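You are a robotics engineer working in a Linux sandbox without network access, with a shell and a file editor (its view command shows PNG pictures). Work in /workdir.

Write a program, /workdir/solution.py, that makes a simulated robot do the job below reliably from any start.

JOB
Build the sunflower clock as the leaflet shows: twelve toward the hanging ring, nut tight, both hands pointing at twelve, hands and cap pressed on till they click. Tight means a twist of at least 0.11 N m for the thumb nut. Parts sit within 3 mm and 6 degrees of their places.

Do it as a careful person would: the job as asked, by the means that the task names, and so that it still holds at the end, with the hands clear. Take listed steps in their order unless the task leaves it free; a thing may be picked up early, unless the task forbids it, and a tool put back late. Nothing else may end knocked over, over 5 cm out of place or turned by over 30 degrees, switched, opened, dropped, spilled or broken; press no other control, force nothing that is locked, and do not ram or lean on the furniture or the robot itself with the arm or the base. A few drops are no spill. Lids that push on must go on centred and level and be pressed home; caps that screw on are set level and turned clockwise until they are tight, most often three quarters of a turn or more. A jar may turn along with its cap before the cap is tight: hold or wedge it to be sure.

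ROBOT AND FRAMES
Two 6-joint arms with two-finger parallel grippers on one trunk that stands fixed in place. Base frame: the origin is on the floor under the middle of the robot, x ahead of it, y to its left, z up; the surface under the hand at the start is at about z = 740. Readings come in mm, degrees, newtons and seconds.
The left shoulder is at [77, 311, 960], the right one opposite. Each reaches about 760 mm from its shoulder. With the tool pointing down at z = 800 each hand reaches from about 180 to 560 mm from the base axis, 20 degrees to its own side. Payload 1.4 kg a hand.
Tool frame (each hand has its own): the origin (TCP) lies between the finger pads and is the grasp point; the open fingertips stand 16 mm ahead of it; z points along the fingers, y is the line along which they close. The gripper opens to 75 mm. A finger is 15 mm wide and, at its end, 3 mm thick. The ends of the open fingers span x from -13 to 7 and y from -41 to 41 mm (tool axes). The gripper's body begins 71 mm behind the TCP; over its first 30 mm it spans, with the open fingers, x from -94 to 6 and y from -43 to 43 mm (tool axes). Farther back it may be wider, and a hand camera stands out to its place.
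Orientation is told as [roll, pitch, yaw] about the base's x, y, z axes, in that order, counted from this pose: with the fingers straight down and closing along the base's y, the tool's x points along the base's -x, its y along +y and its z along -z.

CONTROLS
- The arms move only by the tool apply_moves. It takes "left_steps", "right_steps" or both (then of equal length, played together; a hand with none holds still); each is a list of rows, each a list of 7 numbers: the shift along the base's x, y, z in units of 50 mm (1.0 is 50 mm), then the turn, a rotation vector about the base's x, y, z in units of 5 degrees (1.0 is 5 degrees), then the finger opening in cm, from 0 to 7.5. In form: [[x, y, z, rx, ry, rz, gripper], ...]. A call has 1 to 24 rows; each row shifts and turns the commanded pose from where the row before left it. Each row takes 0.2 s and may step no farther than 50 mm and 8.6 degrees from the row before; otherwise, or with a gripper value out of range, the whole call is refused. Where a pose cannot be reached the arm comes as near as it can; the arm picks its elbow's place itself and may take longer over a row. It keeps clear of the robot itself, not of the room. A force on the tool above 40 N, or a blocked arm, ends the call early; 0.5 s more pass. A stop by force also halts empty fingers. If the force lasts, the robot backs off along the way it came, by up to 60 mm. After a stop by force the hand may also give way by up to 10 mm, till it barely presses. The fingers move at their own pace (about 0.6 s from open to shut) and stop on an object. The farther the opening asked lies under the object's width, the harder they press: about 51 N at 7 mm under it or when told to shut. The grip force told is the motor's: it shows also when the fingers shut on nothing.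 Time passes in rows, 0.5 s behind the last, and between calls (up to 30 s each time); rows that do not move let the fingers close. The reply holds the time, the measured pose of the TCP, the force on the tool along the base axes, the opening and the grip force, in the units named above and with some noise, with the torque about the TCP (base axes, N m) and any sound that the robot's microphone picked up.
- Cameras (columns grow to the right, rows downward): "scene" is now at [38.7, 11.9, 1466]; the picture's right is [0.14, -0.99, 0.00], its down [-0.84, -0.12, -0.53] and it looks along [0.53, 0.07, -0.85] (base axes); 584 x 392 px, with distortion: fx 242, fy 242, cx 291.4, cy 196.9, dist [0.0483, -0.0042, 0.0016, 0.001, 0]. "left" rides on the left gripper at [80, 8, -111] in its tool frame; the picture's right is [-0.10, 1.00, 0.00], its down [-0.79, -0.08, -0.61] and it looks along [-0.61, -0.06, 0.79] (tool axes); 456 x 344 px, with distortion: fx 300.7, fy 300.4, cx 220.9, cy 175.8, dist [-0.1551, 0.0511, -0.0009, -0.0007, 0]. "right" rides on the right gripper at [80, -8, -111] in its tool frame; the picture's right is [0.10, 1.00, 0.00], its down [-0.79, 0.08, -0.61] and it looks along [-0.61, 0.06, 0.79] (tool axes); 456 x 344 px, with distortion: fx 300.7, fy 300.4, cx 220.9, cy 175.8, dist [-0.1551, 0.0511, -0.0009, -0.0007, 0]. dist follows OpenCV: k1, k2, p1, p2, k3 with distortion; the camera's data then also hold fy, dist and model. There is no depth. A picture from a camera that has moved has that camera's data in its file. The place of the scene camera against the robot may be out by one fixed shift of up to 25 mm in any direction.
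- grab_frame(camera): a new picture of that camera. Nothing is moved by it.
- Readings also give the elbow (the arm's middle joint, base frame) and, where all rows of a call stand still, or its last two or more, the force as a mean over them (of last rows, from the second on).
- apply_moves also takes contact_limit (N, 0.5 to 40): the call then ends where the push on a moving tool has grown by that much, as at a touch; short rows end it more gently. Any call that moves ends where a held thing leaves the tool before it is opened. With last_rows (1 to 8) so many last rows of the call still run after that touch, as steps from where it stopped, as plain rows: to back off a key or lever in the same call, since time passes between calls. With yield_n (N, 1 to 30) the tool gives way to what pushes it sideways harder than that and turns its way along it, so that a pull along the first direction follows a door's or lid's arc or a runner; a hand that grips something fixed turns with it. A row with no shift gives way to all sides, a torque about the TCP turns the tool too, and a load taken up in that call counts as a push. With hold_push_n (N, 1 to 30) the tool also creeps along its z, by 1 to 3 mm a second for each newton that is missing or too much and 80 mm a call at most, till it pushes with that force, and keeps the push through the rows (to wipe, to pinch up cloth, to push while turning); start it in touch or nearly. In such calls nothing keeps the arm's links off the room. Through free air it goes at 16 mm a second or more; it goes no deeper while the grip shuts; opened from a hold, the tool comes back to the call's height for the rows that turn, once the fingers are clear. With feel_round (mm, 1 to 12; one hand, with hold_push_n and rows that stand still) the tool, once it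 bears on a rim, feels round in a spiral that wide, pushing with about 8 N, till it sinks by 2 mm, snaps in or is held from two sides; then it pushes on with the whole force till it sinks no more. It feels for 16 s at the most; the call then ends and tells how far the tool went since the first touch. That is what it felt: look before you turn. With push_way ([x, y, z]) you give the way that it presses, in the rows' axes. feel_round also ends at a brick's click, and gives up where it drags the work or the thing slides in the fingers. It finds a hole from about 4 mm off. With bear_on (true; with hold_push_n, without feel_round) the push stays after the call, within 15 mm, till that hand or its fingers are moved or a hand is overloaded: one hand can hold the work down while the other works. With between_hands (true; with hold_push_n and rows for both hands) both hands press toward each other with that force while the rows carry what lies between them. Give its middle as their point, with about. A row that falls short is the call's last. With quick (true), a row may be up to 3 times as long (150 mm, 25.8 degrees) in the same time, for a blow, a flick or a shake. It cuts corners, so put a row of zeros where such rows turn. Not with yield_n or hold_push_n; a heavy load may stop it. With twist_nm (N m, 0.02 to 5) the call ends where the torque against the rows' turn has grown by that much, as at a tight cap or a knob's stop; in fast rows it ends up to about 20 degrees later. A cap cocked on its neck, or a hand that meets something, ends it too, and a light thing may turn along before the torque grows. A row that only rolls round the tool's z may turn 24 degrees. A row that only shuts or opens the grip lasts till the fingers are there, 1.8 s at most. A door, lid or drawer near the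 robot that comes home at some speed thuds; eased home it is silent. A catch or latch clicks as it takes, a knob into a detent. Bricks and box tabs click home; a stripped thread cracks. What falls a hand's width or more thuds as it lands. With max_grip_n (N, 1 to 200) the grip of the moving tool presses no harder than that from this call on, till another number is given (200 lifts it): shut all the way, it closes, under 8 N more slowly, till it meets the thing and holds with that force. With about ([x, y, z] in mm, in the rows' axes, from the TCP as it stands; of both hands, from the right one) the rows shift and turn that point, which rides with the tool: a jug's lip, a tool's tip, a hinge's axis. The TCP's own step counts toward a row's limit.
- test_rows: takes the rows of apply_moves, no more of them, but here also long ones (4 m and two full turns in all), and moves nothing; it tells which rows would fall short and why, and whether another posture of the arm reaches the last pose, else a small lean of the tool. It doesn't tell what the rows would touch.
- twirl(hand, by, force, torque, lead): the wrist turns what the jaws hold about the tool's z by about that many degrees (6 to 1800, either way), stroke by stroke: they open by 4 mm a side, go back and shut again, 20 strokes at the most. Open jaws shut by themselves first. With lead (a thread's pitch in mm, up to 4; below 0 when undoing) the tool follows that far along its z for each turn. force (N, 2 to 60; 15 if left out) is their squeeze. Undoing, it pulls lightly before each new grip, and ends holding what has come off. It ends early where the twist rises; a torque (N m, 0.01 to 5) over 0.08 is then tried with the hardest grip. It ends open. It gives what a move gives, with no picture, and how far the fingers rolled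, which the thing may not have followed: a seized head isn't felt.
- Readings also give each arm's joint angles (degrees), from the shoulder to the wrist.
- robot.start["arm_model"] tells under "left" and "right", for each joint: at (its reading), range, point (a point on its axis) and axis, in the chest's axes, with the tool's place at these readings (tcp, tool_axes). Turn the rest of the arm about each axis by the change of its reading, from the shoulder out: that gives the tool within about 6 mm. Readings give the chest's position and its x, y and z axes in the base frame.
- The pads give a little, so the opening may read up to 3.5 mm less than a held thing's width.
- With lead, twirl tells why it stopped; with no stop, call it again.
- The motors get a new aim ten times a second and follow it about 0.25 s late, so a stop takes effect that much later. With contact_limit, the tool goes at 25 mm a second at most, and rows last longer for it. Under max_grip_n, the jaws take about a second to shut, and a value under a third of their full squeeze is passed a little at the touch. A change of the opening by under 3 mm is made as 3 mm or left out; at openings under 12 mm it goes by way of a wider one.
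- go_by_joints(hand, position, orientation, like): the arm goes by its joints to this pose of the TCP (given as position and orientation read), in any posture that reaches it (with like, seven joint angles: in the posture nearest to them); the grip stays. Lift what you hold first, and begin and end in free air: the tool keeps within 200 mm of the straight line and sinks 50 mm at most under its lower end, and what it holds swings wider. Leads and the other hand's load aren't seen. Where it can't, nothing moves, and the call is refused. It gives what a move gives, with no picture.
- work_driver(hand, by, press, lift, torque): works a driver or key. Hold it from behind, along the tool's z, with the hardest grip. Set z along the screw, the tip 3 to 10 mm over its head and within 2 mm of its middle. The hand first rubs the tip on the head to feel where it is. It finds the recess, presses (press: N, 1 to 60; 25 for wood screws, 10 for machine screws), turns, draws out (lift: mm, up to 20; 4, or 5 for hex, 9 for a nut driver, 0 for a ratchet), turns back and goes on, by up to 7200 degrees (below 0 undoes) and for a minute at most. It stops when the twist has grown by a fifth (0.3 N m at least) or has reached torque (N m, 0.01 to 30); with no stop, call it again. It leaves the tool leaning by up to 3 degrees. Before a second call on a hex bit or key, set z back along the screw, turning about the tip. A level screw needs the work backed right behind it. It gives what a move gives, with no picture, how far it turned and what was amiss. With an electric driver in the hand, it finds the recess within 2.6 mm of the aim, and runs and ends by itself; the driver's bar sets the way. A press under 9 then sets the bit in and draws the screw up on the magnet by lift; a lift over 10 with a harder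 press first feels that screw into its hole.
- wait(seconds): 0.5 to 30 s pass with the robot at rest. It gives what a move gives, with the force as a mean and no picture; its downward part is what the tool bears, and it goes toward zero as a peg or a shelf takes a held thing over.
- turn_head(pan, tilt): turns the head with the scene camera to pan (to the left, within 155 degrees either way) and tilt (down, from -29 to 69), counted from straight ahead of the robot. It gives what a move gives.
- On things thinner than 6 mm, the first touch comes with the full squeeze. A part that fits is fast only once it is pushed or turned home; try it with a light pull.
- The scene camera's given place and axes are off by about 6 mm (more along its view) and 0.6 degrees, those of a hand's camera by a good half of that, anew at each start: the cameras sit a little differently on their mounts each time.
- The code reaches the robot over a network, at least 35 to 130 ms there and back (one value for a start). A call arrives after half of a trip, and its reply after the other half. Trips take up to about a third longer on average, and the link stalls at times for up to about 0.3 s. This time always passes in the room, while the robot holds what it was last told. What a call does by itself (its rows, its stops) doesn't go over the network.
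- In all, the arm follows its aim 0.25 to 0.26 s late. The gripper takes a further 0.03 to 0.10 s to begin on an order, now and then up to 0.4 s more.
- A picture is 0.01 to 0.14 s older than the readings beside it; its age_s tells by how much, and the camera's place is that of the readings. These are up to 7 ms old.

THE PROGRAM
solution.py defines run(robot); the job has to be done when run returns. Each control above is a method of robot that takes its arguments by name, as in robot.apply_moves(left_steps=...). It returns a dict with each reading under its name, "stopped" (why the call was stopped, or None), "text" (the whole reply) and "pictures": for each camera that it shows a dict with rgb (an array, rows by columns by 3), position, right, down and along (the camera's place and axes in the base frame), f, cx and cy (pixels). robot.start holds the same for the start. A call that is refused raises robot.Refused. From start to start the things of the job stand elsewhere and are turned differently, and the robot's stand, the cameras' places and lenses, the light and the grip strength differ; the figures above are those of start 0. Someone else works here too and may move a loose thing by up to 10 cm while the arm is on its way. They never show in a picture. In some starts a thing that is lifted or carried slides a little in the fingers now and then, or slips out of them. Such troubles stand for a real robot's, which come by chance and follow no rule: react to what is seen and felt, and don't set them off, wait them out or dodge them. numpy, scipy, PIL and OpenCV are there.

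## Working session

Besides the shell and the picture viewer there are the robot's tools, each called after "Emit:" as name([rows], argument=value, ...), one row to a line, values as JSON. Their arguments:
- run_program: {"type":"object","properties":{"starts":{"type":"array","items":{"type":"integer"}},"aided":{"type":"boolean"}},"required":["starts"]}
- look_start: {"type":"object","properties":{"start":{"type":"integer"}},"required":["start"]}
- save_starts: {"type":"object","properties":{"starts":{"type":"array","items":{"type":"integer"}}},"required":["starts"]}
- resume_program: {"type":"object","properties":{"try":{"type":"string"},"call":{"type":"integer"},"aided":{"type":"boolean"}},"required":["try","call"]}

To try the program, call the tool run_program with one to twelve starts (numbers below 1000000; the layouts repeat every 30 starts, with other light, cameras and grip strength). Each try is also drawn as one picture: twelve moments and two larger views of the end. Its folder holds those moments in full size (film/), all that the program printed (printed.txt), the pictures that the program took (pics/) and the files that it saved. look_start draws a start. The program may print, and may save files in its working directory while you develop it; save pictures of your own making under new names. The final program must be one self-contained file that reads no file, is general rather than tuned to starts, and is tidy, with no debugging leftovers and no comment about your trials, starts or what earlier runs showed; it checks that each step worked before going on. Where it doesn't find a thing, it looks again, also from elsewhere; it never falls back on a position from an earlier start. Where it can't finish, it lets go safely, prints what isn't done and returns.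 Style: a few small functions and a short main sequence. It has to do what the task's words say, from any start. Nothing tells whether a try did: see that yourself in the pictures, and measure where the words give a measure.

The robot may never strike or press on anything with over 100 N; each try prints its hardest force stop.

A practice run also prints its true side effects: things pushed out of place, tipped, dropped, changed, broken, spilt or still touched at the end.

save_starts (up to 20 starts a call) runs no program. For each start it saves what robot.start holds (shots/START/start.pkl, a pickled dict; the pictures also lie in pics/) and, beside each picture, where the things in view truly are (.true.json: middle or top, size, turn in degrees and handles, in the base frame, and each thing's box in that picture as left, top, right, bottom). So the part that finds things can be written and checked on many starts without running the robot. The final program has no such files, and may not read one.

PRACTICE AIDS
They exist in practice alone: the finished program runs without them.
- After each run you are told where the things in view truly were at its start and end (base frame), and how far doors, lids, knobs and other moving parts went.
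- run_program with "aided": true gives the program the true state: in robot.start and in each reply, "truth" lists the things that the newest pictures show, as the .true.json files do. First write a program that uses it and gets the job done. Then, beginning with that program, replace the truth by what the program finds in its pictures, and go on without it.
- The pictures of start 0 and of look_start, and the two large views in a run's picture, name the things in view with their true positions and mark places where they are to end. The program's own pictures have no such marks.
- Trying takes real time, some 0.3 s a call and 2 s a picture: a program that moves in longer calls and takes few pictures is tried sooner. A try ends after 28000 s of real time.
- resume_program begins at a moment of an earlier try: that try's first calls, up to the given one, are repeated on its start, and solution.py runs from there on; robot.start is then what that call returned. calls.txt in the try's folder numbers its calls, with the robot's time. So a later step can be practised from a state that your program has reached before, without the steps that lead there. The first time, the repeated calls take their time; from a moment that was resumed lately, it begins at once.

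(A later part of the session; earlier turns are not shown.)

```bash
cd /workdir && cat src/f_steps*
```

```text
# ---------------------------------------------------------------- handling

HOVER, TRIES, TIGHT = 60, 6, 0.14
PECKS = [(0, 0), (0, 0), (1, 0), (-1, 0), (0, 1), (0, -1), (1.5, 1.5), (-1.5, -1.5), (1.5, -1.5), (-1.5, 1.5)]


def close_in(bench, thing, choose):
    """Hovers over a thing and looks at it closely, till the plan chosen for it stays the same."""
    step = choose()
    for _ in range(4):
        bench.use(step.arm)
        step.arm.opening = 75
        step.arm.travel(frame((thing.pose - step.tool)[:3, 3] * (1, 1, 0) + (0, 0, 15)) @ step.tool @ frame((0, 0, -HOVER)))
        bench.locate(step.arm, thing)
        last, step = step, choose()
        if step.arm is last.arm and abs(gap(last.tool, step.tool)).max() < 40:
            return step
    raise Missed(f"no grip on the {thing.part.name} was found")


def pick(bench, thing, arm, tool):
    """Grips a thing, with the fingertips down on what it lies on."""
    part, hold = thing.part, inv(thing.pose) @ tool
    arm.opening = part.width + 2 * ROOM
    arm.slide(raised(tool, 22))
    bench.sight(arm, thing)
    place = carry(thing.pose @ hold, TIP)
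    arm.settle(TIP, place + (0, 0, 0 if part is BACK else 6))
    if part is not BACK:
        arm.touch_down()
    if (carry(arm.pose, TIP) - place)[2] > 6:
        raise Missed(f"the fingers did not get down beside the {part.name}")
    arm.set_opening(0)
    if not 11 < arm.width < part.width + 3:
        raise Missed(f"the {part.name} was not caught")
    arm.held, arm.hold = thing, inv(arm.pose) @ thing.pose


def let_go(arm, rise=30):
    if arm.held:
        arm.held.pose, arm.held = arm.pose @ arm.hold, None
    arm.set_opening(min(arm.width + 2 * ROOM, 75))
    arm.slide(raised(arm.pose, rise))


def lift(bench, thing, arm, tool):
    pick(bench, thing, arm, tool)
    tips = carry(arm.pose, box((-2, 6), [0], [16]))
    guess = arm.pose @ arm.hold
    guess[2, 3] = tips[:, 2].min() - thing.part.hold[2]
    arm.hold = inv(arm.pose) @ guess
    bench.sight_hold(arm, (3, 3, 0.5, 0.5, 1, 10))
    arm.slide(raised(arm.pose, 15))


def set_down(arm, pose):
    tool = pose @ inv(arm.hold)
    arm.travel(raised(tool, 12))
    arm.slide(raised(tool, -6), 8, learn=False)
    let_go(arm)


def drag(thing, arm, start, end):
    """Shoves a thing along with the shut fingers, whose tips bear lightly on the ground."""
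    arm.opening = 0
    arm.slide(raised(start, 25))
    arm.slide(raised(start, -6), 8, learn=False)
    arm.follow(arm.line(raised(start, -12), raised(end, -15), 10), learn=False)
    arm.slide(raised(arm.pose, 30))
    thing.pose = frame(0.7 * (end - start)[:3, 3] * (1, 1, 0)) @ level(thing.pose, carry(end, TIP)[2])


def fetch(bench, thing, goal, aside=False):
    """Takes a thing into a hand that can bring it to its goal, or else only moves it out of the way."""
    for _ in range(7):
        step = close_in(bench, thing, lambda: plan(bench, thing, goal, aside) or plan_drag(bench, thing))
        if step.kind == "drag":
            drag(thing, *step[:3])
            continue
        lift(bench, thing, step.arm, step.tool)
        if step.kind == "set":
            return step.arm, inv(goal) @ step.target
        set_down(step.arm, step.target)
        thing.pose = level(thing.pose, thing.pose[2, 3])
        if aside:
            return None
    raise Missed(f"the {thing.part.name} can't be brought to its place")


def shift_clock(bench, goal):
    """Slides the clock back over the board by its boss."""
    step = close_in(bench, bench.clock, lambda: plan(bench, bench.clock, goal))
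    pick(bench, bench.clock, step.arm, step.tool)
    aim = end = goal @ inv(step.arm.hold)
    for _ in range(3):
        step.arm.slide(aim, 15, learn=False)
        if apart(step.arm.pose, end) < 6:
            break
        aim = frame((end - step.arm.pose)[:3, 3] * (1, 1, 0)) @ aim
    step.arm.push(0)
    let_go(step.arm, HOVER)
    bench.sight_clock(step.arm)


def lower(bench, arm, seat, point, entry, tolerance):
    """Lowers the held part by eye, in small steps, and tells whether it got in at a height over its seat."""
    waits = 6
    for _ in range(30):
        bench.sight_clock(arm)
        goal, pose = bench.clock.pose @ seat, arm.pose @ arm.hold
        shift, turn = carry(goal, point) - carry(pose, point), wrap(heading(goal) - heading(pose))
        clear, turn = -shift[2] - entry, turn * (abs(turn) > 0.8 and len(arm.held.part.turns) > 1)
        if clear < -2.5 or arm.bears:
            return clear < -2.5
        drop = np.clip(clear * 0.6, 2, 10)
        if clear < 2.5 and waits and (norm(shift[:2]) > tolerance or turn):
            waits, drop = waits - 1, 0
        arm.edge(carry(arm.hold, point), np.r_[shift[:2], -drop], turn)
    return False


def over(bench, arm, seat, height):
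    """The tool's pose with the held part at a height over its seat."""
    entry = arm.held.part.entries[-1][0]
    return arm.above(raised(bench.clock.pose @ seat, entry) @ inv(arm.hold), height - entry, arm.hold[:3, 3])


def approach(bench, arm, seat):
    """Brings the held part over its seat, and looks at both."""
    arm.travel(over(bench, arm, seat, arm.held.part.entries[0][0] + 22))
    bench.sight_hold(arm)
    bench.locate(arm, bench.clock)
    arm.slide(over(bench, arm, seat, arm.held.part.entries[0][0] + 12))


def insert(bench, arm, seat, entries, point=ORIGIN):
    """Threads a point of the held part through some entries."""
    for entry, tolerance in entries:
        for peck in PECKS:
            if lower(bench, arm, seat @ frame((*peck, 0)), point, entry, tolerance):
                break
            arm.slide(over(bench, arm, seat, entry + 5))
        else:
            raise Missed(f"the {arm.held.part.name} did not go in")


def rest_on(bench, arm, seat):
    arm.slide(raised(arm.pose, (over(bench, arm, seat, -3) - arm.pose)[2, 3]), 6, learn=False)


def is_seated(bench, arm, thing, seat):
    """Whether a hand's camera sees a part at its seat on the clock."""
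    view, goal = arm.look(bench.things(but=thing)), bench.clock.pose @ seat
    pose, share = fit_round(view, thing.part.shape, goal, (5, 5, 2, 3, 3, 5))
    miss = gap(goal, toward_twelve(view, pose)[0] if thing.part is FACE else pose)
    return share > 0.4 and norm(miss[:3]) < 2.8 and norm(miss[3:]) < 5


def mount(bench, arm, seat):
    """Lets go of the held part on its seat. One that only lies there gets a second look."""
    thing = arm.held
    let_go(arm, 45)
    if thing.part is PETAL or thing.part is FACE:
        bench.sight_clock(arm)
        if not is_seated(bench, arm, thing, seat):
            raise Missed(f"the {thing.part.name} does not sit right")
    bench.loose.remove(thing)
    thing.pose = seat
    bench.mounted.append(thing)


def strays(bench):
    """Looks at the clock with one hand after the other, and tells which parts are not at their seats."""
    doubtful = bench.mounted
    for arm in bench.arms:
        if doubtful:
            bench.face_clock(arm, 150, 940, 0, -12)
            bench.sight_clock(arm)
            doubtful = [thing for thing in doubtful if not is_seated(bench, arm, thing, thing.pose)]
    return doubtful


def stroke(bench, arm, start, end, height):
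    """Turns the hand round the clock's axis; a turn of 0 faces away from the shoulder."""
    middle = carry(bench.clock.pose, (0, 0, height))
    turns = np.linspace(start, end, int(abs(end - start) / 8.1) + 2)[1:] + bearing(middle - shoulder(arm.side))
    arm.follow([arm.joints_at(frame(middle, turn) @ grip(NUT, 0, -10)) for turn in turns], learn=False)


def free_hand(bench, arm):
    """Puts back what a hand holds, and forgets the place of what it has lost."""
    thing = arm.held
    if thing in bench.loose and arm.width > 5:
        arm.slide(raised(arm.pose, max(CRUISE - arm.pose[2, 3], 5)), 10)
        set_down(arm, thing.pose)
    elif thing in bench.loose:
        bench.loose.remove(thing)
    let_go(arm, np.clip(CRUISE - arm.pose[2, 3], 5, 45))


def attempt(bench, step, *details):
    """Tries a step till it works, and clears up after each miss."""
    for tries in range(TRIES):
        try:
            if tries:
                for arm in bench.arms:
                    free_hand(bench, arm)
                if bench.clock.pose is not None and any(map(bench.missing, LOOSE)):
                    bench.gather()
            return step(bench, *details)
        except Missed as trouble:
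            print(f"Missed: {trouble}.")
    raise Missed(f"gave up after {TRIES} tries")


# ---------------------------------------------------------------- the steps

def free_slot(bench, petal, clock):
    """The free slot that suits the hand nearest to a petal, and how far it is turned from facing that hand."""
    side = bench.nearest_arm(petal).side
    facing = bearing(shoulder(side) - clock[:3, 3])
    slots = [(slot, wrap(heading(clock @ slot) - facing)) for slot in SLOTS
             if all(thing.pose is not slot for thing in bench.mounted)]
    return min(slots, key=lambda one: SIDES[side] * one[1] if abs(one[1]) < 85 else 100 + abs(one[1]))


def centre_clock(bench):
    """Brings the clock back to where both hands reach it."""
    goal = frame(bench.work_spot, heading(bench.clock.pose))
    way = np.linspace(bench.clock.pose[:2, 3], goal[:2, 3], 6)
    if apart(bench.clock.pose, goal) < 15:
        return
    for thing in bench.loose:
        distances = norm(carry(thing.pose, thing.part.shape.points)[:, None, :2] - way, axis=2).min(0)
        room = 150 if thing.pose[0, 3] > 280 else 250  # near the stand, the hand has to lean toward the clock
        if distances[-1] < room or distances.min() < 100:
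            place = goal @ free_slot(bench, thing, goal)[0] if thing.part is PETAL else raised(goal, 10)
            fetch(bench, thing, place, aside=True)
    shift_clock(bench, goal)


def set_petal(bench):
    def rank(thing):
        distance = apart(thing.pose, bench.clock.pose)
        side = bench.nearest_arm(thing).side
        return distance > 150, side == "left", apart(thing.pose, frame(shoulder(side)))

    petal = min(bench.find(PETAL), key=rank)
    slot, turn = free_slot(bench, petal, bench.clock.pose)
    if abs(turn) > 85:
        shift_clock(bench, frame(bench.work_spot, heading(bench.clock.pose) - np.clip(turn, -110, 110)))
        slot, turn = free_slot(bench, petal, bench.clock.pose)
    arm, _ = fetch(bench, petal, bench.clock.pose @ slot)
    approach(bench, arm, slot)
    insert(bench, arm, slot, PETAL.entries, np.array([-37.0, 0, 0]))
    rest_on(bench, arm, slot)
    mount(bench, arm, slot)


def set_petals(bench):
    """Sets petals till all eight are seen in their slots."""
    for _ in range(3):
        while not bench.is_on(PETAL):
            attempt(bench, set_petal)
        for petal in attempt(bench, strays):
            bench.mounted.remove(petal)
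            bench.loose.append(Thing(PETAL, bench.clock.pose @ petal.pose))
        if bench.is_on(PETAL):
            return
    raise Missed("the petals do not stay in their slots")


def set_face(bench):
    """The face hides the clock till it is well down, so the hand first looks past it."""
    centre_clock(bench)
    arm, _ = fetch(bench, bench.find(FACE)[0], bench.clock.pose @ FACE_SEAT)
    arm.travel(over(bench, arm, FACE_SEAT, 78) @ frame((20, 130 * SIDES[arm.side], 0)))
    bench.sight_hold(arm)
    bench.clock.pose = level(bench.clock.pose, STAR)
    bench.sight_clock(arm, (10, 10, 0.4, 0.2, 0.2, 10))
    arm.slide(over(bench, arm, FACE_SEAT, 78))
    for height in (62, 52, 42, 32, 25):
        arm.settle(arm.hold[:3, 3], carry(bench.clock.pose @ FACE_SEAT, (0, 0, height)), 1.5)
        if arm.bears:
            raise Missed("the face did not go over the pin")
    insert(bench, arm, FACE_SEAT, FACE.entries[1:])
    rest_on(bench, arm, FACE_SEAT)
    mount(bench, arm, FACE_SEAT)


def set_nut(bench):
    arm, turn = fetch(bench, bench.find(NUT)[0], bench.clock.pose @ NUT_SEAT)
    seat = NUT_SEAT @ turn
    approach(bench, arm, seat)
    insert(bench, arm, seat, NUT.entries[:1])
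    lower(bench, arm, seat, ORIGIN, *NUT.entries[1])
    mount(bench, arm, NUT_SEAT)


def tighten_nut(bench):
    """Turns the nut clockwise, stroke by stroke, till the twist stays well over that of the empty hand."""
    arm, height, idle, twists = bench.nearest_arm(bench.clock), NUT_SEAT[2, 3] + 2, [], [0]
    middle = carry(bench.clock.pose, (0, 0, height))
    start = frame(middle, bearing(middle - shoulder(arm.side)) - 90) @ grip(NUT, 0, -10)
    bench.use(arm)
    arm.opening = 46
    arm.travel(raised(start, 50))
    bench.locate(arm, bench.clock)
    arm.slide(raised(start, 8), 10)
    for _ in range(22):
        stroke(bench, arm, -90, 100, height + 4)
        idle.append(-arm.twist)
        arm.renew_aim()
        bench.sight_clock(arm)
        arm.settle(TIP, carry(bench.clock.pose, (0, 0, height)), 2)
        arm.set_opening(22)
        if arm.width < 24:
            bench.mounted.pop()
            raise Missed("the nut is not on the pin")
        for turn in range(100, -90, -32):
            stroke(bench, arm, turn, turn - 32, height - 5)
            twists.append(arm.twist - np.median(idle))
            if min(twists[-2:]) > TIGHT:
                return let_go(arm, 45)
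        arm.set_opening(46)
    raise Missed("the nut did not get tight")


def screw_on_nut(bench):
    if not bench.is_on(NUT):
        set_nut(bench)
    tighten_nut(bench)


def press_on(bench, part, seat):
    """Sets a hand or the cap on the pin, and presses it till it clicks."""
    arm, turn = fetch(bench, bench.find(part)[0], bench.clock.pose @ seat)
    seat = seat @ turn
    approach(bench, arm, seat)
    bench.read_dial(arm)
    arm.clicked = False
    insert(bench, arm, seat, part.entries[:1])
    for entry in part.entries[1:]:
        lower(bench, arm, seat, ORIGIN, *entry)
    for force in (4, 8, 12, 16, 20, 24):
        if not arm.clicked:
            arm.push(force)
    if not arm.clicked:
        arm.press(30)
    arm.push(0)
    if not arm.clicked:
        raise Missed(f"the {part.name} did not click")
    mount(bench, arm, seat)


def run(robot):
    bench = Bench(robot)
    try:
        attempt(bench, Bench.calibrate)
        attempt(bench, centre_clock)
        set_petals(bench)
        attempt(bench, set_face)
        attempt(bench, screw_on_nut)
        for part, seat in ((HOUR, HOUR_SEAT), (MINUTE, MINUTE_SEAT), (CAP, CAP_SEAT)):
            attempt(bench, press_on, part, seat)
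        if wrong := attempt(bench, strays):
            raise Missed("not seen in place: " + ", ".join(thing.part.name for thing in wrong))
        print("The clock is built.")
    except Missed as trouble:
        print(f"Not done: {trouble}. On the clock: {[thing.part.name for thing in bench.mounted]}.")
    for arm in bench.arms:
        with contextlib.suppress(Missed):
            free_hand(bench, arm)
            arm.park()
```

```bash
cd /workdir && cat src/a_geometry.py src/b_shapes.py src/d_arm.py
```

```text
"""Builds the sunflower clock: petals, face, thumb nut, hour hand, minute hand, cap.

Lengths are in mm and angles in degrees; a pose is a 4 x 4 matrix in the base frame.
"""
import contextlib
import functools
import itertools
from collections import namedtuple
from operator import itemgetter

import cv2
import numpy as np
from numpy.linalg import inv, norm
from scipy.ndimage import gaussian_filter1d
from scipy.spatial import ConvexHull
from scipy.spatial.transform import Rotation

TABLE, BOARD = 740.0, 749.0
SIDES = {"left": 1, "right": -1}
second = itemgetter(1)


class Missed(Exception):
    """A step did not work out as it should."""


# ---------------------------------------------------------------- poses and joints

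def frame(place=(0, 0, 0), yaw=0.0, pitch=0.0, roll=0.0):
    cy, cp, cr = np.cos(np.radians([yaw, pitch, roll]))
    sy, sp, sr = np.sin(np.radians([yaw, pitch, roll]))
    return np.array([[cy * cp, cy * sp * sr - sy * cr, cy * sp * cr + sy * sr, place[0]],
                     [sy * cp, sy * sp * sr + cy * cr, sy * sp * cr - cy * sr, place[1]],
                     [-sp, cp * sr, cp * cr, place[2]], [0, 0, 0, 1]])


FLIP = frame(pitch=180)
TIP = np.array([2.0, 0, 16])  # middle of the fingertips in the tool frame


def carry(pose, points):
    return np.asarray(points) @ pose[:3, :3].T + pose[:3, 3]


def raised(pose, height):
    return frame((0, 0, height)) @ pose


def level(pose, height):
    return frame((*pose[:2, 3], height), heading(pose))


def unit(vectors):
    return vectors / norm(vectors, axis=-1, keepdims=True)


def wrap(angle, period=360):
    return (angle + period / 2) % period - period / 2


def bearing(vector):
    return np.degrees(np.arctan2(vector[1], vector[0]))


def heading(pose):
    return bearing(pose[:2, 0])


def tilt(pose):
    return np.degrees(np.arccos(np.clip(pose[2, 2], -1, 1)))


def apart(a, b):
    return norm(a[:2, 3] - b[:2, 3])


def nudge(pose, change):
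    """The pose shifted and turned (rotation vector) along its own axes."""
    step = frame(change[:3])
    step[:3, :3] = Rotation.from_rotvec(change[3:], degrees=True).as_matrix()
    return pose @ step


def gap(a, b):
    """The change that nudges pose a into pose b."""
    step = inv(a) @ b
    return np.r_[step[:3, 3], Rotation.from_matrix(step[:3, :3]).as_rotvec(degrees=True)]


def between(a, b, share):
    return nudge(a, share * gap(a, b))


def swung(pose, pivot, place):
    """The pose turned about a pivot till it lies in line with a place."""
    turn = frame(pivot)
    turn[:3, :3] = Rotation.align_vectors([place - pivot], [pose[:3, 3] - pivot])[0].as_matrix()
    return turn @ frame(-pivot) @ pose


def shoulder(side):
    return np.array([60.0, 300 * SIDES[side], 960])


def tool_pose(side, q):
    """Joints: swing, shoulder, elbow, wrist pitch, wrist roll, spin."""
    return (frame(shoulder(side), q[0]) @ frame((20, 0, 0), pitch=q[1]) @ frame((0, 0, 264), pitch=q[2] - 90)
            @ frame((245, 0, 60), pitch=q[3] - 90) @ frame((0, 0, -74), roll=q[4]) @ frame(yaw=q[5])
            @ frame((-44, 0, -166.3)) @ FLIP)


def joints_for(side, pose):
    """The joints that give a tool pose. The arm is never quite stretched: it falls short instead."""
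    wrist = carry(pose, (-44, 0, -166.3)) - shoulder(side)
    swing = bearing(wrist)
    turn = frame(yaw=-swing) @ pose @ FLIP
    pitch = np.arctan2(turn[0, 2], turn[2, 2])
    roll, spin = -np.arcsin(turn[1, 2]), np.arctan2(turn[1, 0], turn[1, 1])
    fore, up = np.hypot(245, 60), wrist[2] + 74 * np.cos(pitch)
    out = min(norm(wrist[:2]) - 20 + 74 * np.sin(pitch), np.sqrt(max(501 ** 2 - up ** 2, 0)))
    bend = np.arccos(np.clip((out ** 2 + up ** 2 - 264 ** 2 - fore ** 2) / (2 * 264 * fore), -1, 1))
    lift = np.arctan2(out, up) - np.arctan2(fore * np.sin(bend), 264 + fore * np.cos(bend))
    elbow = bend + np.arctan2(60, 245)
    return np.r_[swing, np.degrees([lift, elbow, pitch - lift - elbow + np.pi, roll, spin])]


def joint_margin(q):
    """How many degrees the joint nearest to its limit has left."""
    return min(q[1] + 20, q[2] - 43, 160 - q[2], 85 - abs(q[3]), 80 - abs(q[4]), 112 - abs(q[5]))


def rates(function, at):
    """The Jacobian of a function."""
    base = function(at)
    return np.column_stack([(function(at + 1e-3 * e) - base) * 1e3 for e in np.eye(len(at))])



# ---------------------------------------------------------------- shapes of the parts

class Shape:
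    """A body made of convex solids, each given as (colour, corner points)."""

    def __init__(self, solids, spacing=2.0):
        self.solids = solids
        self.colours = np.array([colour for colour, _ in solids])
        self.points = np.vstack([points for _, points in solids])
        self.radius = norm(self.points, axis=1).max()
        hulls = [ConvexHull(points) for _, points in solids]
        planes = [np.unique(hull.equations.round(5), axis=0) for hull in hulls]
        self.first = np.cumsum([0] + [len(p) for p in planes[:-1]])
        self.planes = np.vstack(planes).astype(np.float32)
        self.marks = np.array([[*mark, k] for k, hull in enumerate(hulls) for mark in edge_marks(hull, spacing)])

    def cast(self, eye, rays):
        """Distance and colour of the first solid that each ray meets, in the shape's own axes."""
        normals = self.planes[:, :3]
        slope = rays.astype(np.float32) @ normals.T
        slope[slope == 0] = 1e-9
        reach = -(normals @ eye + self.planes[:, 3]).astype(np.float32) / slope
        enter = np.maximum.reduceat(np.where(slope < 0, reach, 0), self.first, axis=1)
        leave = np.minimum.reduceat(np.where(slope > 0, reach, np.inf), self.first, axis=1)
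        enter[enter >= leave] = np.inf
        return enter.min(1), self.colours[enter.argmin(1)]


def edge_marks(hull, spacing):
    """Points along a solid's edges, each with the edge's direction and its two faces' normals."""
    for i, neighbours in enumerate(hull.neighbors):
        for j in neighbours[neighbours > i]:
            one, other = hull.equations[[i, j], :3]
            if one @ other < 0.9999:
                a, b = hull.points[np.intersect1d(hull.simplices[i], hull.simplices[j])]
                count = max(1, round(norm(b - a) / spacing))
                for share in (np.arange(count) + 0.5) / count:
                    yield [*(a + share * (b - a)), *unit(b - a), *one, *other]


def slab(half_outline, low, high, yaw=0.0):
    """A prism whose outline is mirrored in its x axis."""
    corners = [(x, y * s, z) for x, y in half_outline for s in (1, -1) for z in (low, high)]
    return carry(frame(yaw=yaw), np.unique(corners, axis=0))


def box(*ranges):
    return np.array(list(itertools.product(*ranges)), float)


def lathe(*profile, sides=24):
    angles = np.arange(sides) * 2 * np.pi / sides
    return np.array([(r * np.cos(a), r * np.sin(a), z) for r, z in profile for a in angles])


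def clock_hand(colour, blade, bore):
    return Shape([(colour, lathe((9, 0), (9, 8.5), (8.5, 9))), (colour, slab(blade, 0, 3)),
                  ("hole", lathe((bore, 8.9), (bore, 9.05), sides=12))], 1.5)


@functools.cache
def fingers(opening):
    levels = [(16, -2, 0, 3.0), (-10.5, -27, 0.4, 7.5), (-55, -69, 22, 26)]
    solids = []
    for s in (1, -1):
        rings = [[(x, s * (opening / 2 + y), z) for x, y in ((far, inner), (6, inner), (6, outer), (far, inner + 1))]
                 for z, far, inner, outer in levels]
        solids += [("dark", np.array(rings[0] + rings[1])), ("dark", np.array(rings[1] + rings[2]))]
    return Shape(solids)


PALM = Shape([("palm", box((-94, 10), (-70, 70), (-110, -60)))], 50)
TRAY = Shape([("grey", box((-170, 170), (-420, 420), (TABLE - BOARD, 0)))], 8)
ROUND_TRAY = Shape([("leaflet", box((180, 400), (-215, 215), (0, 300))),
                    ("counter", box((-400, 400), (-900, -585), (0, 220)))], 500)
STAND = Shape([("stand", box((0, 172), (-700, 700), (0, 895)))], 500)

# The clock's origin is the middle of the star's top, with x toward the hanging ring.
STAR = BOARD + 24
RING = np.array([135.0, 0, -3])
SLOTS = [frame(yaw=22.5 + 45 * k) @ frame((85, 0, 0)) for k in range(8)]
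FACE_SEAT, NUT_SEAT, HOUR_SEAT, MINUTE_SEAT, CAP_SEAT = (frame((0, 0, z)) for z in (10, 28, 38.7, 50, 59))
BACK_SHAPE = Shape(
    [("foot", lathe((87, -24), (87, -5.5), sides=32)), ("orange", lathe((98.1, -5.5), (98.1, 0), sides=48)),
     ("green", np.vstack([slab([(33.15, 11.15)], 0, 7.35, 22.5 + 45 * k) for k in range(8)])),
     ("boss", box((-7.8, 7.8), (-7.8, 7.8), (7.35, 23))), ("metal", lathe((4.3, 23), (4.3, 38.7), sides=12)),
     ("metal", lathe((3, 38.7), (3, 50), sides=12)), ("metal", lathe((2, 50), (2, 66), sides=12))]
    + [("orange", slab([(125, 0), (113, 12.4), (102, 20.2), (90, 26.5)], -5.5, 0, 45 * k)) for k in range(8)]
    + [("green", slab([(34.9, 2.4), (59.15, 16.07)], 0, 7.35, 45 * k)) for k in range(8)], 2.5)
PETAL_SHAPE = Shape([
    ("yellow", slab([(-50, 9.85), (-21.6, 6.7)], 0, 10)),
    ("yellow", slab([(-21.6, 11.4), (-8.9, 19.5), (7.9, 22.4), (25.7, 18.4), (40.1, 9), (50, 0)], 0, 10))])
FACE_SHAPE = Shape([("brown", lathe((66, 0), (66, 5), sides=64)), ("brown", lathe((18, 5), (18, 18))),
                    ("hole", box((-8.4, 8.4), (-8.4, 8.4), (17.9, 18.05)))])
NUT_SHAPE = Shape([("brass", lathe((13.3, 0), (14, 0.7), (14, 8.3), (13.3, 9), sides=32)),
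                   ("hole", lathe((5, 8.9), (5, 9.05), sides=16))])
HOUR_SHAPE = clock_hand("green", [(6, 2.9), (24.3, 6), (40, 0)], 3.2)
MINUTE_SHAPE = clock_hand("white", [(6, 3), (38, 4), (60, 0)], 2.2)
CAP_SHAPE = Shape([("red", lathe((7.4, 0), (7.5, 9.2), (4, 12)))], 1.5)
LYING_CAP_SHAPE = Shape([("red", carry(frame((-6, 0, 7.5), pitch=90), CAP_SHAPE.points))], 1.5)

# yaws: the turns to look for; hold: where the fingertips go to grip it; turns: how the hand may stand to it;
# entries: the heights over its seat at which it has to find its way in, each with the aim that this takes
Part = namedtuple("Part", "name shape colour yaws width hold turns entries upright", defaults=[True])
ALL_ROUND, ALONG, ORIGIN = range(0, 360, 15), (0, 180, 155, 205), np.zeros(3)
BACK = Part("clock back", BACK_SHAPE, "green", range(0, 45, 5), 16, np.array([0, 0, 11]), (0, 90, 180, 270), [(0, 0)])
PETAL = Part("petal", PETAL_SHAPE, "yellow", ALL_ROUND, 45, np.array([8, 0, 0]), (180, 0), [(7.35, 0.6)])
FACE = Part("face", FACE_SHAPE, "brown", [0], 36, np.array([0, 0, 5]), ALL_ROUND, [(56, 2), (13, 0.5)])
NUT = Part("thumb nut", NUT_SHAPE, "brass", [0], 28, ORIGIN, [0], [(38, 1.2), (11.7, 0.6)])
HOUR = Part("hour hand", HOUR_SHAPE, "green", ALL_ROUND, 18, ORIGIN, ALONG, [(27.3, 0.6), (11.3, 0.4)])
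MINUTE = Part("minute hand", MINUTE_SHAPE, "white", range(0, 360, 10), 18, ORIGIN, ALONG, [(16, 0.4)])
CAP = Part("cap", CAP_SHAPE, "red", [0], 15, ORIGIN, [0], [(7, 0.4)])
CAP_ON_SIDE = CAP._replace(shape=LYING_CAP_SHAPE, turns=(0, 180), upright=False)
CAP_ON_TOP = CAP._replace(turns=ALL_ROUND, upright=False)


# ---------------------------------------------------------------- moving

CRUISE = 885.0  # height of the tool between places
STIFFNESS = np.array([80, 80, 80, 20, 20, 10]) * 1000 * np.radians(1) ** 2  # N mm for one degree squared
FRICTION = np.array([[-0.5, -1.9, -1.1, -1.15, -0.75, -0.7], [0.5, 1.3, 1.1, 1.15, 0.75, 0.7]])
LIMITS = np.array([140, 110, 170, 85.5, 85, 116])
HOME = np.array([0, 30, 90, 60, 0, 0])


class Arm:
    """An arm whose readings are off by errors, and whose aim has to lead them against friction."""

    def __init__(self, robot, side):
        self.robot, self.side = robot, side
        self.errors, self.leads, self.clicked = np.zeros(9), FRICTION.copy(), False
        self.read(robot.start)
        self.aim, self.opening = self.joints, 75.0
        self.held, self.hold, self.picture = None, None, None
        picture = robot.start["pictures"][side]
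        self.gains = white_balance(picture)
        self.mount = self.told_mount = inv(self.pose) @ camera_pose(picture)

    @property
    def pose(self):
        return self.pose_at(self.joints, self.errors)

    @property
    def bears(self):
        """Whether the shoulder leans on something."""
        return (self.aim - self.joints)[1] > 2.3

    @property
    def twist(self):
        """The clockwise twist of the wrist in N m, friction included: the mean of what its motor and its lag tell."""
        return (self.torque - 0.175 * (self.aim - self.joints)[5]) / 2

    def offset(self, errors):
        """The errors are six joint angles and a shift; in the home posture the angles don't move the tool."""
        return errors[6:] + (tool_pose(self.side, HOME) - tool_pose(self.side, HOME + errors[:6]))[:3, 3]

    def pose_at(self, q, errors):
        """The tool's true pose at some joint readings."""
        return frame(self.offset(errors)) @ tool_pose(self.side, q + errors[:6])

    def joints_at(self, pose):
        """The joint readings that bring the tool truly to a pose, or as near as is safe."""
        pose = tool_pose(self.side, np.clip(joints_for(self.side, pose), -LIMITS, LIMITS))
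        return np.clip(joints_for(self.side, frame(-self.offset(self.errors)) @ pose) - self.errors[:6], -LIMITS, LIMITS)

    def read(self, reply):
        s, side = SIDES[self.side], self.side
        a = reply[side + "_joint angles"]
        q = np.array([-s * a[0], a[1], a[3], a[4], s * (a[5] - 90), s * a[6]])
        miss = reply[side + "_position"] - tool_pose(side, q)[:3, 3]
        self.joints = q + np.linalg.pinv(rates(lambda x: tool_pose(side, x)[:3, 3], q)) @ miss
        self.width, self.force, self.angles = reply[side + "_width"], np.array(reply[side + "_wrist_force"]), a
        self.torque = reply[side + "_ft_torque"][2]
        self.listen(reply)

    def listen(self, reply):
        self.clicked |= "snap" in reply["text"] or "click" in reply["text"]
        return reply

    def play(self, aims, rest=1):
        """Sends the aim through a list of joint vectors, a row each where the step allows."""
        poses, rows = [tool_pose(self.side, q) for q in (self.aim, *aims, *[aims[-1]] * rest)], []
        for a, b in zip(poses, poses[1:]):
            shift, turn = b[:3, 3] - a[:3, 3], a[:3, :3] @ gap(a, b)[3:]
            count = int(max(norm(shift) / 49, norm(turn) / 8.5)) + 1
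            rows += [[*(shift / count / 50), *(turn / count / 5), self.opening / 10]] * count
        self.aim, self.picture = aims[-1], None
        for first in range(0, len(rows), 24):
            reply = self.robot.apply_moves(**{self.side + "_steps": np.array(rows[first:first + 24]).tolist()})
            self.read(reply)
            if reply["stopped"] or "now the measured one" in reply["text"]:
                self.aim = self.joints
                raise Missed(f"the {self.side} arm was stopped: {reply['stopped']}")

    def renew_aim(self):
        """Tells the aim outright, since it drifts when it is told by steps."""
        pose = tool_pose(self.side, self.aim)
        turn = Rotation.from_matrix((pose @ FLIP)[:3, :3]).as_euler("xyz", degrees=True)
        with contextlib.suppress(self.robot.Refused):
            self.read(self.robot.go_by_joints(hand=self.side, position=pose[:3, 3].tolist(),
                                              orientation=turn.tolist(), like=self.angles))

    def follow(self, path, rest=1, learn=True):
        """Takes the joints along a path, and learns how far each one lags."""
        aims, aim, last, run = [], self.aim, self.joints, np.zeros(6)
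        for q in path:
            step = np.where(abs(q - last) > np.where((q - last) * run > 0, 0, 0.06), q - last, 0)
            run = np.where(step * run < 0, 0, run) + step
            aim = np.where(step != 0, q + np.where(step > 0, self.leads[1], self.leads[0]), aim)
            last = last + step
            aims.append(aim)
        self.play(aims, rest)
        if learn:
            lag = np.clip(self.aim - self.joints, FRICTION - 0.8, FRICTION + 0.8)
            self.leads += (run * [[-1], [1]] > 1) * (lag - self.leads) / 2

    def edge(self, point, shift, turn=0.0):
        """Shifts a point of the tool a little: sideways and round with the wrist, down with the shoulder."""
        def place(q):
            pose = self.pose_at(q, self.errors)
            return np.r_[carry(pose, point), wrap(heading(pose) - facing)]

        facing, step, lag = heading(self.pose), np.zeros(6), self.aim - self.joints
        slopes = rates(place, self.joints)
        step[1] = shift[2] * inv(slopes[:3, [1, 3, 4]])[0, 2]
        step[3:] = np.linalg.solve(slopes[[0, 1, 3], 3:], (np.r_[shift, turn] - slopes @ step)[[0, 1, 3]])
        step[5] *= turn != 0
        step[3:5] = np.linalg.solve(slopes[:2, 3:5], shift[:2] - slopes[:2, [1, 5]] @ step[[1, 5]])
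        lead = 0.7 * np.where(step > 0, self.leads[1], self.leads[0])
        lag = np.where((abs(step) > 0.04) & ((lead - lag) * step > 0), lead, lag)
        lag[3:] = np.clip(lag, *(1.3 * self.leads))[3:]
        lag[[0, 2]] = 0
        self.play([self.joints + lag + step], rest=1)

    def settle(self, point, place, tolerance=0.8):
        """Edges a point of the tool to a place near it, and no higher than it is."""
        for _ in range(5):
            miss = place - carry(self.pose, point)
            if self.bears or norm(miss[:2]) < tolerance and miss[2] > -2:
                return
            self.edge(point, np.r_[miss[:2], min(miss[2], 0)])

    def touch_down(self):
        """Lowers the fingertips till they bear on something."""
        for _ in range(5):
            if not self.bears:
                self.edge(TIP, np.array([0, 0, -5]))

    def push(self, force, rest=1):
        """Bears down with a force in newtons, without a sideways part."""
        give = -force * rates(lambda q: tool_pose(self.side, q)[2:3, 3], self.joints)[0] / STIFFNESS
        end = self.joints + give + np.clip(give, *self.leads)
        self.play(np.linspace(self.aim, end, int(abs(end - self.aim).max() / 1.5) + 2)[1:], rest)

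    def press(self, force):
        """Bears down by the arm's own control, which can press harder."""
        self.picture = None
        rows = [[0] * 6 + [self.opening / 10]] * 12
        self.read(self.robot.apply_moves(**{self.side + "_steps": rows}, hold_push_n=force, push_way=[0, 0, -1]))
        self.aim = self.joints
        self.renew_aim()

    def above(self, pose, height, point=TIP):
        """A pose from which shoulder and wrist alone lower a point of the tool straight down into another."""
        q, place = self.joints_at(pose), carry(pose, point) + (0, 0, height)
        for _ in range(3):
            slopes = rates(lambda x: carry(self.pose_at(x, self.errors), point), q)[:, [1, 3, 4]]
            q[[1, 3, 4]] += np.linalg.solve(slopes, place - carry(self.pose_at(q, self.errors), point))
        return self.pose_at(q, self.errors)

    def line(self, start, end, speed):
        """The joints along a straight way, which begins and ends slowly."""
        change, swing = gap(start, end), abs(self.joints_at(end) - self.joints_at(start))[:3].max()
        count = int(max(norm(change[:3]) / speed, norm(change[3:]) / 6, swing * 6 / speed) * 1.5) + 2
        shares = np.sin(np.arange(1, count + 1) / count * np.pi / 2) ** 2
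        return [self.joints_at(between(start, end, share)) for share in shares]

    def slide(self, pose, speed=20, **options):
        self.follow(self.line(self.pose, pose, speed), **options)

    def travel(self, pose):
        """Goes up, over at cruising height, and down to a pose."""
        over = [raised(end, max(0, CRUISE - end[2, 3])) for end in (self.pose, pose)]
        start, end = (joints_for(self.side, p) for p in over)
        count = int(max(apart(*over) / 40, abs(end - start).max() / 7)) + 1
        across = [tool_pose(self.side, q) for q in np.linspace(start, end, count + 1)[1:]]
        self.follow(self.line(self.pose, over[0], 40)
                    + [self.joints_at(raised(p, max(0, CRUISE - p[2, 3]))) for p in across]
                    + self.line(over[1], pose, 40), rest=0)
        self.renew_aim()

    def park(self):
        away = frame((270, 440 * SIDES[self.side], 1010), pitch=-15) @ FLIP
        if apart(self.pose, away) > 25:
            self.travel(away)

    def set_opening(self, opening):
        self.opening = opening
        self.play([self.aim], rest=1)

    def look(self, things=()):
        self.picture = self.picture or self.listen(self.robot.grab_frame(camera=self.side))["pictures"][self.side]
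        self.joints = joints_for(self.side, camera_pose(self.picture) @ inv(self.told_mount))
        own = [(fingers(round(self.width)), self.pose), (PALM, self.pose)]
        return View(self.picture, self.gains, self.pose @ self.mount, [*own, *things])

    def find_fingers(self):
        """Finds out how the camera sits, from where it sees the open fingers."""
        view = self.look()
        shape = view.things.pop(0)[0]
        seen, share = fit([view], shape, self.pose, (5, 5, 5, 0.3, 0.3, 0.3), (20, 12, 8, 5, 3, 2, 2))
        if share > 0.4:
            self.mount = inv(seen) @ view.pose
```

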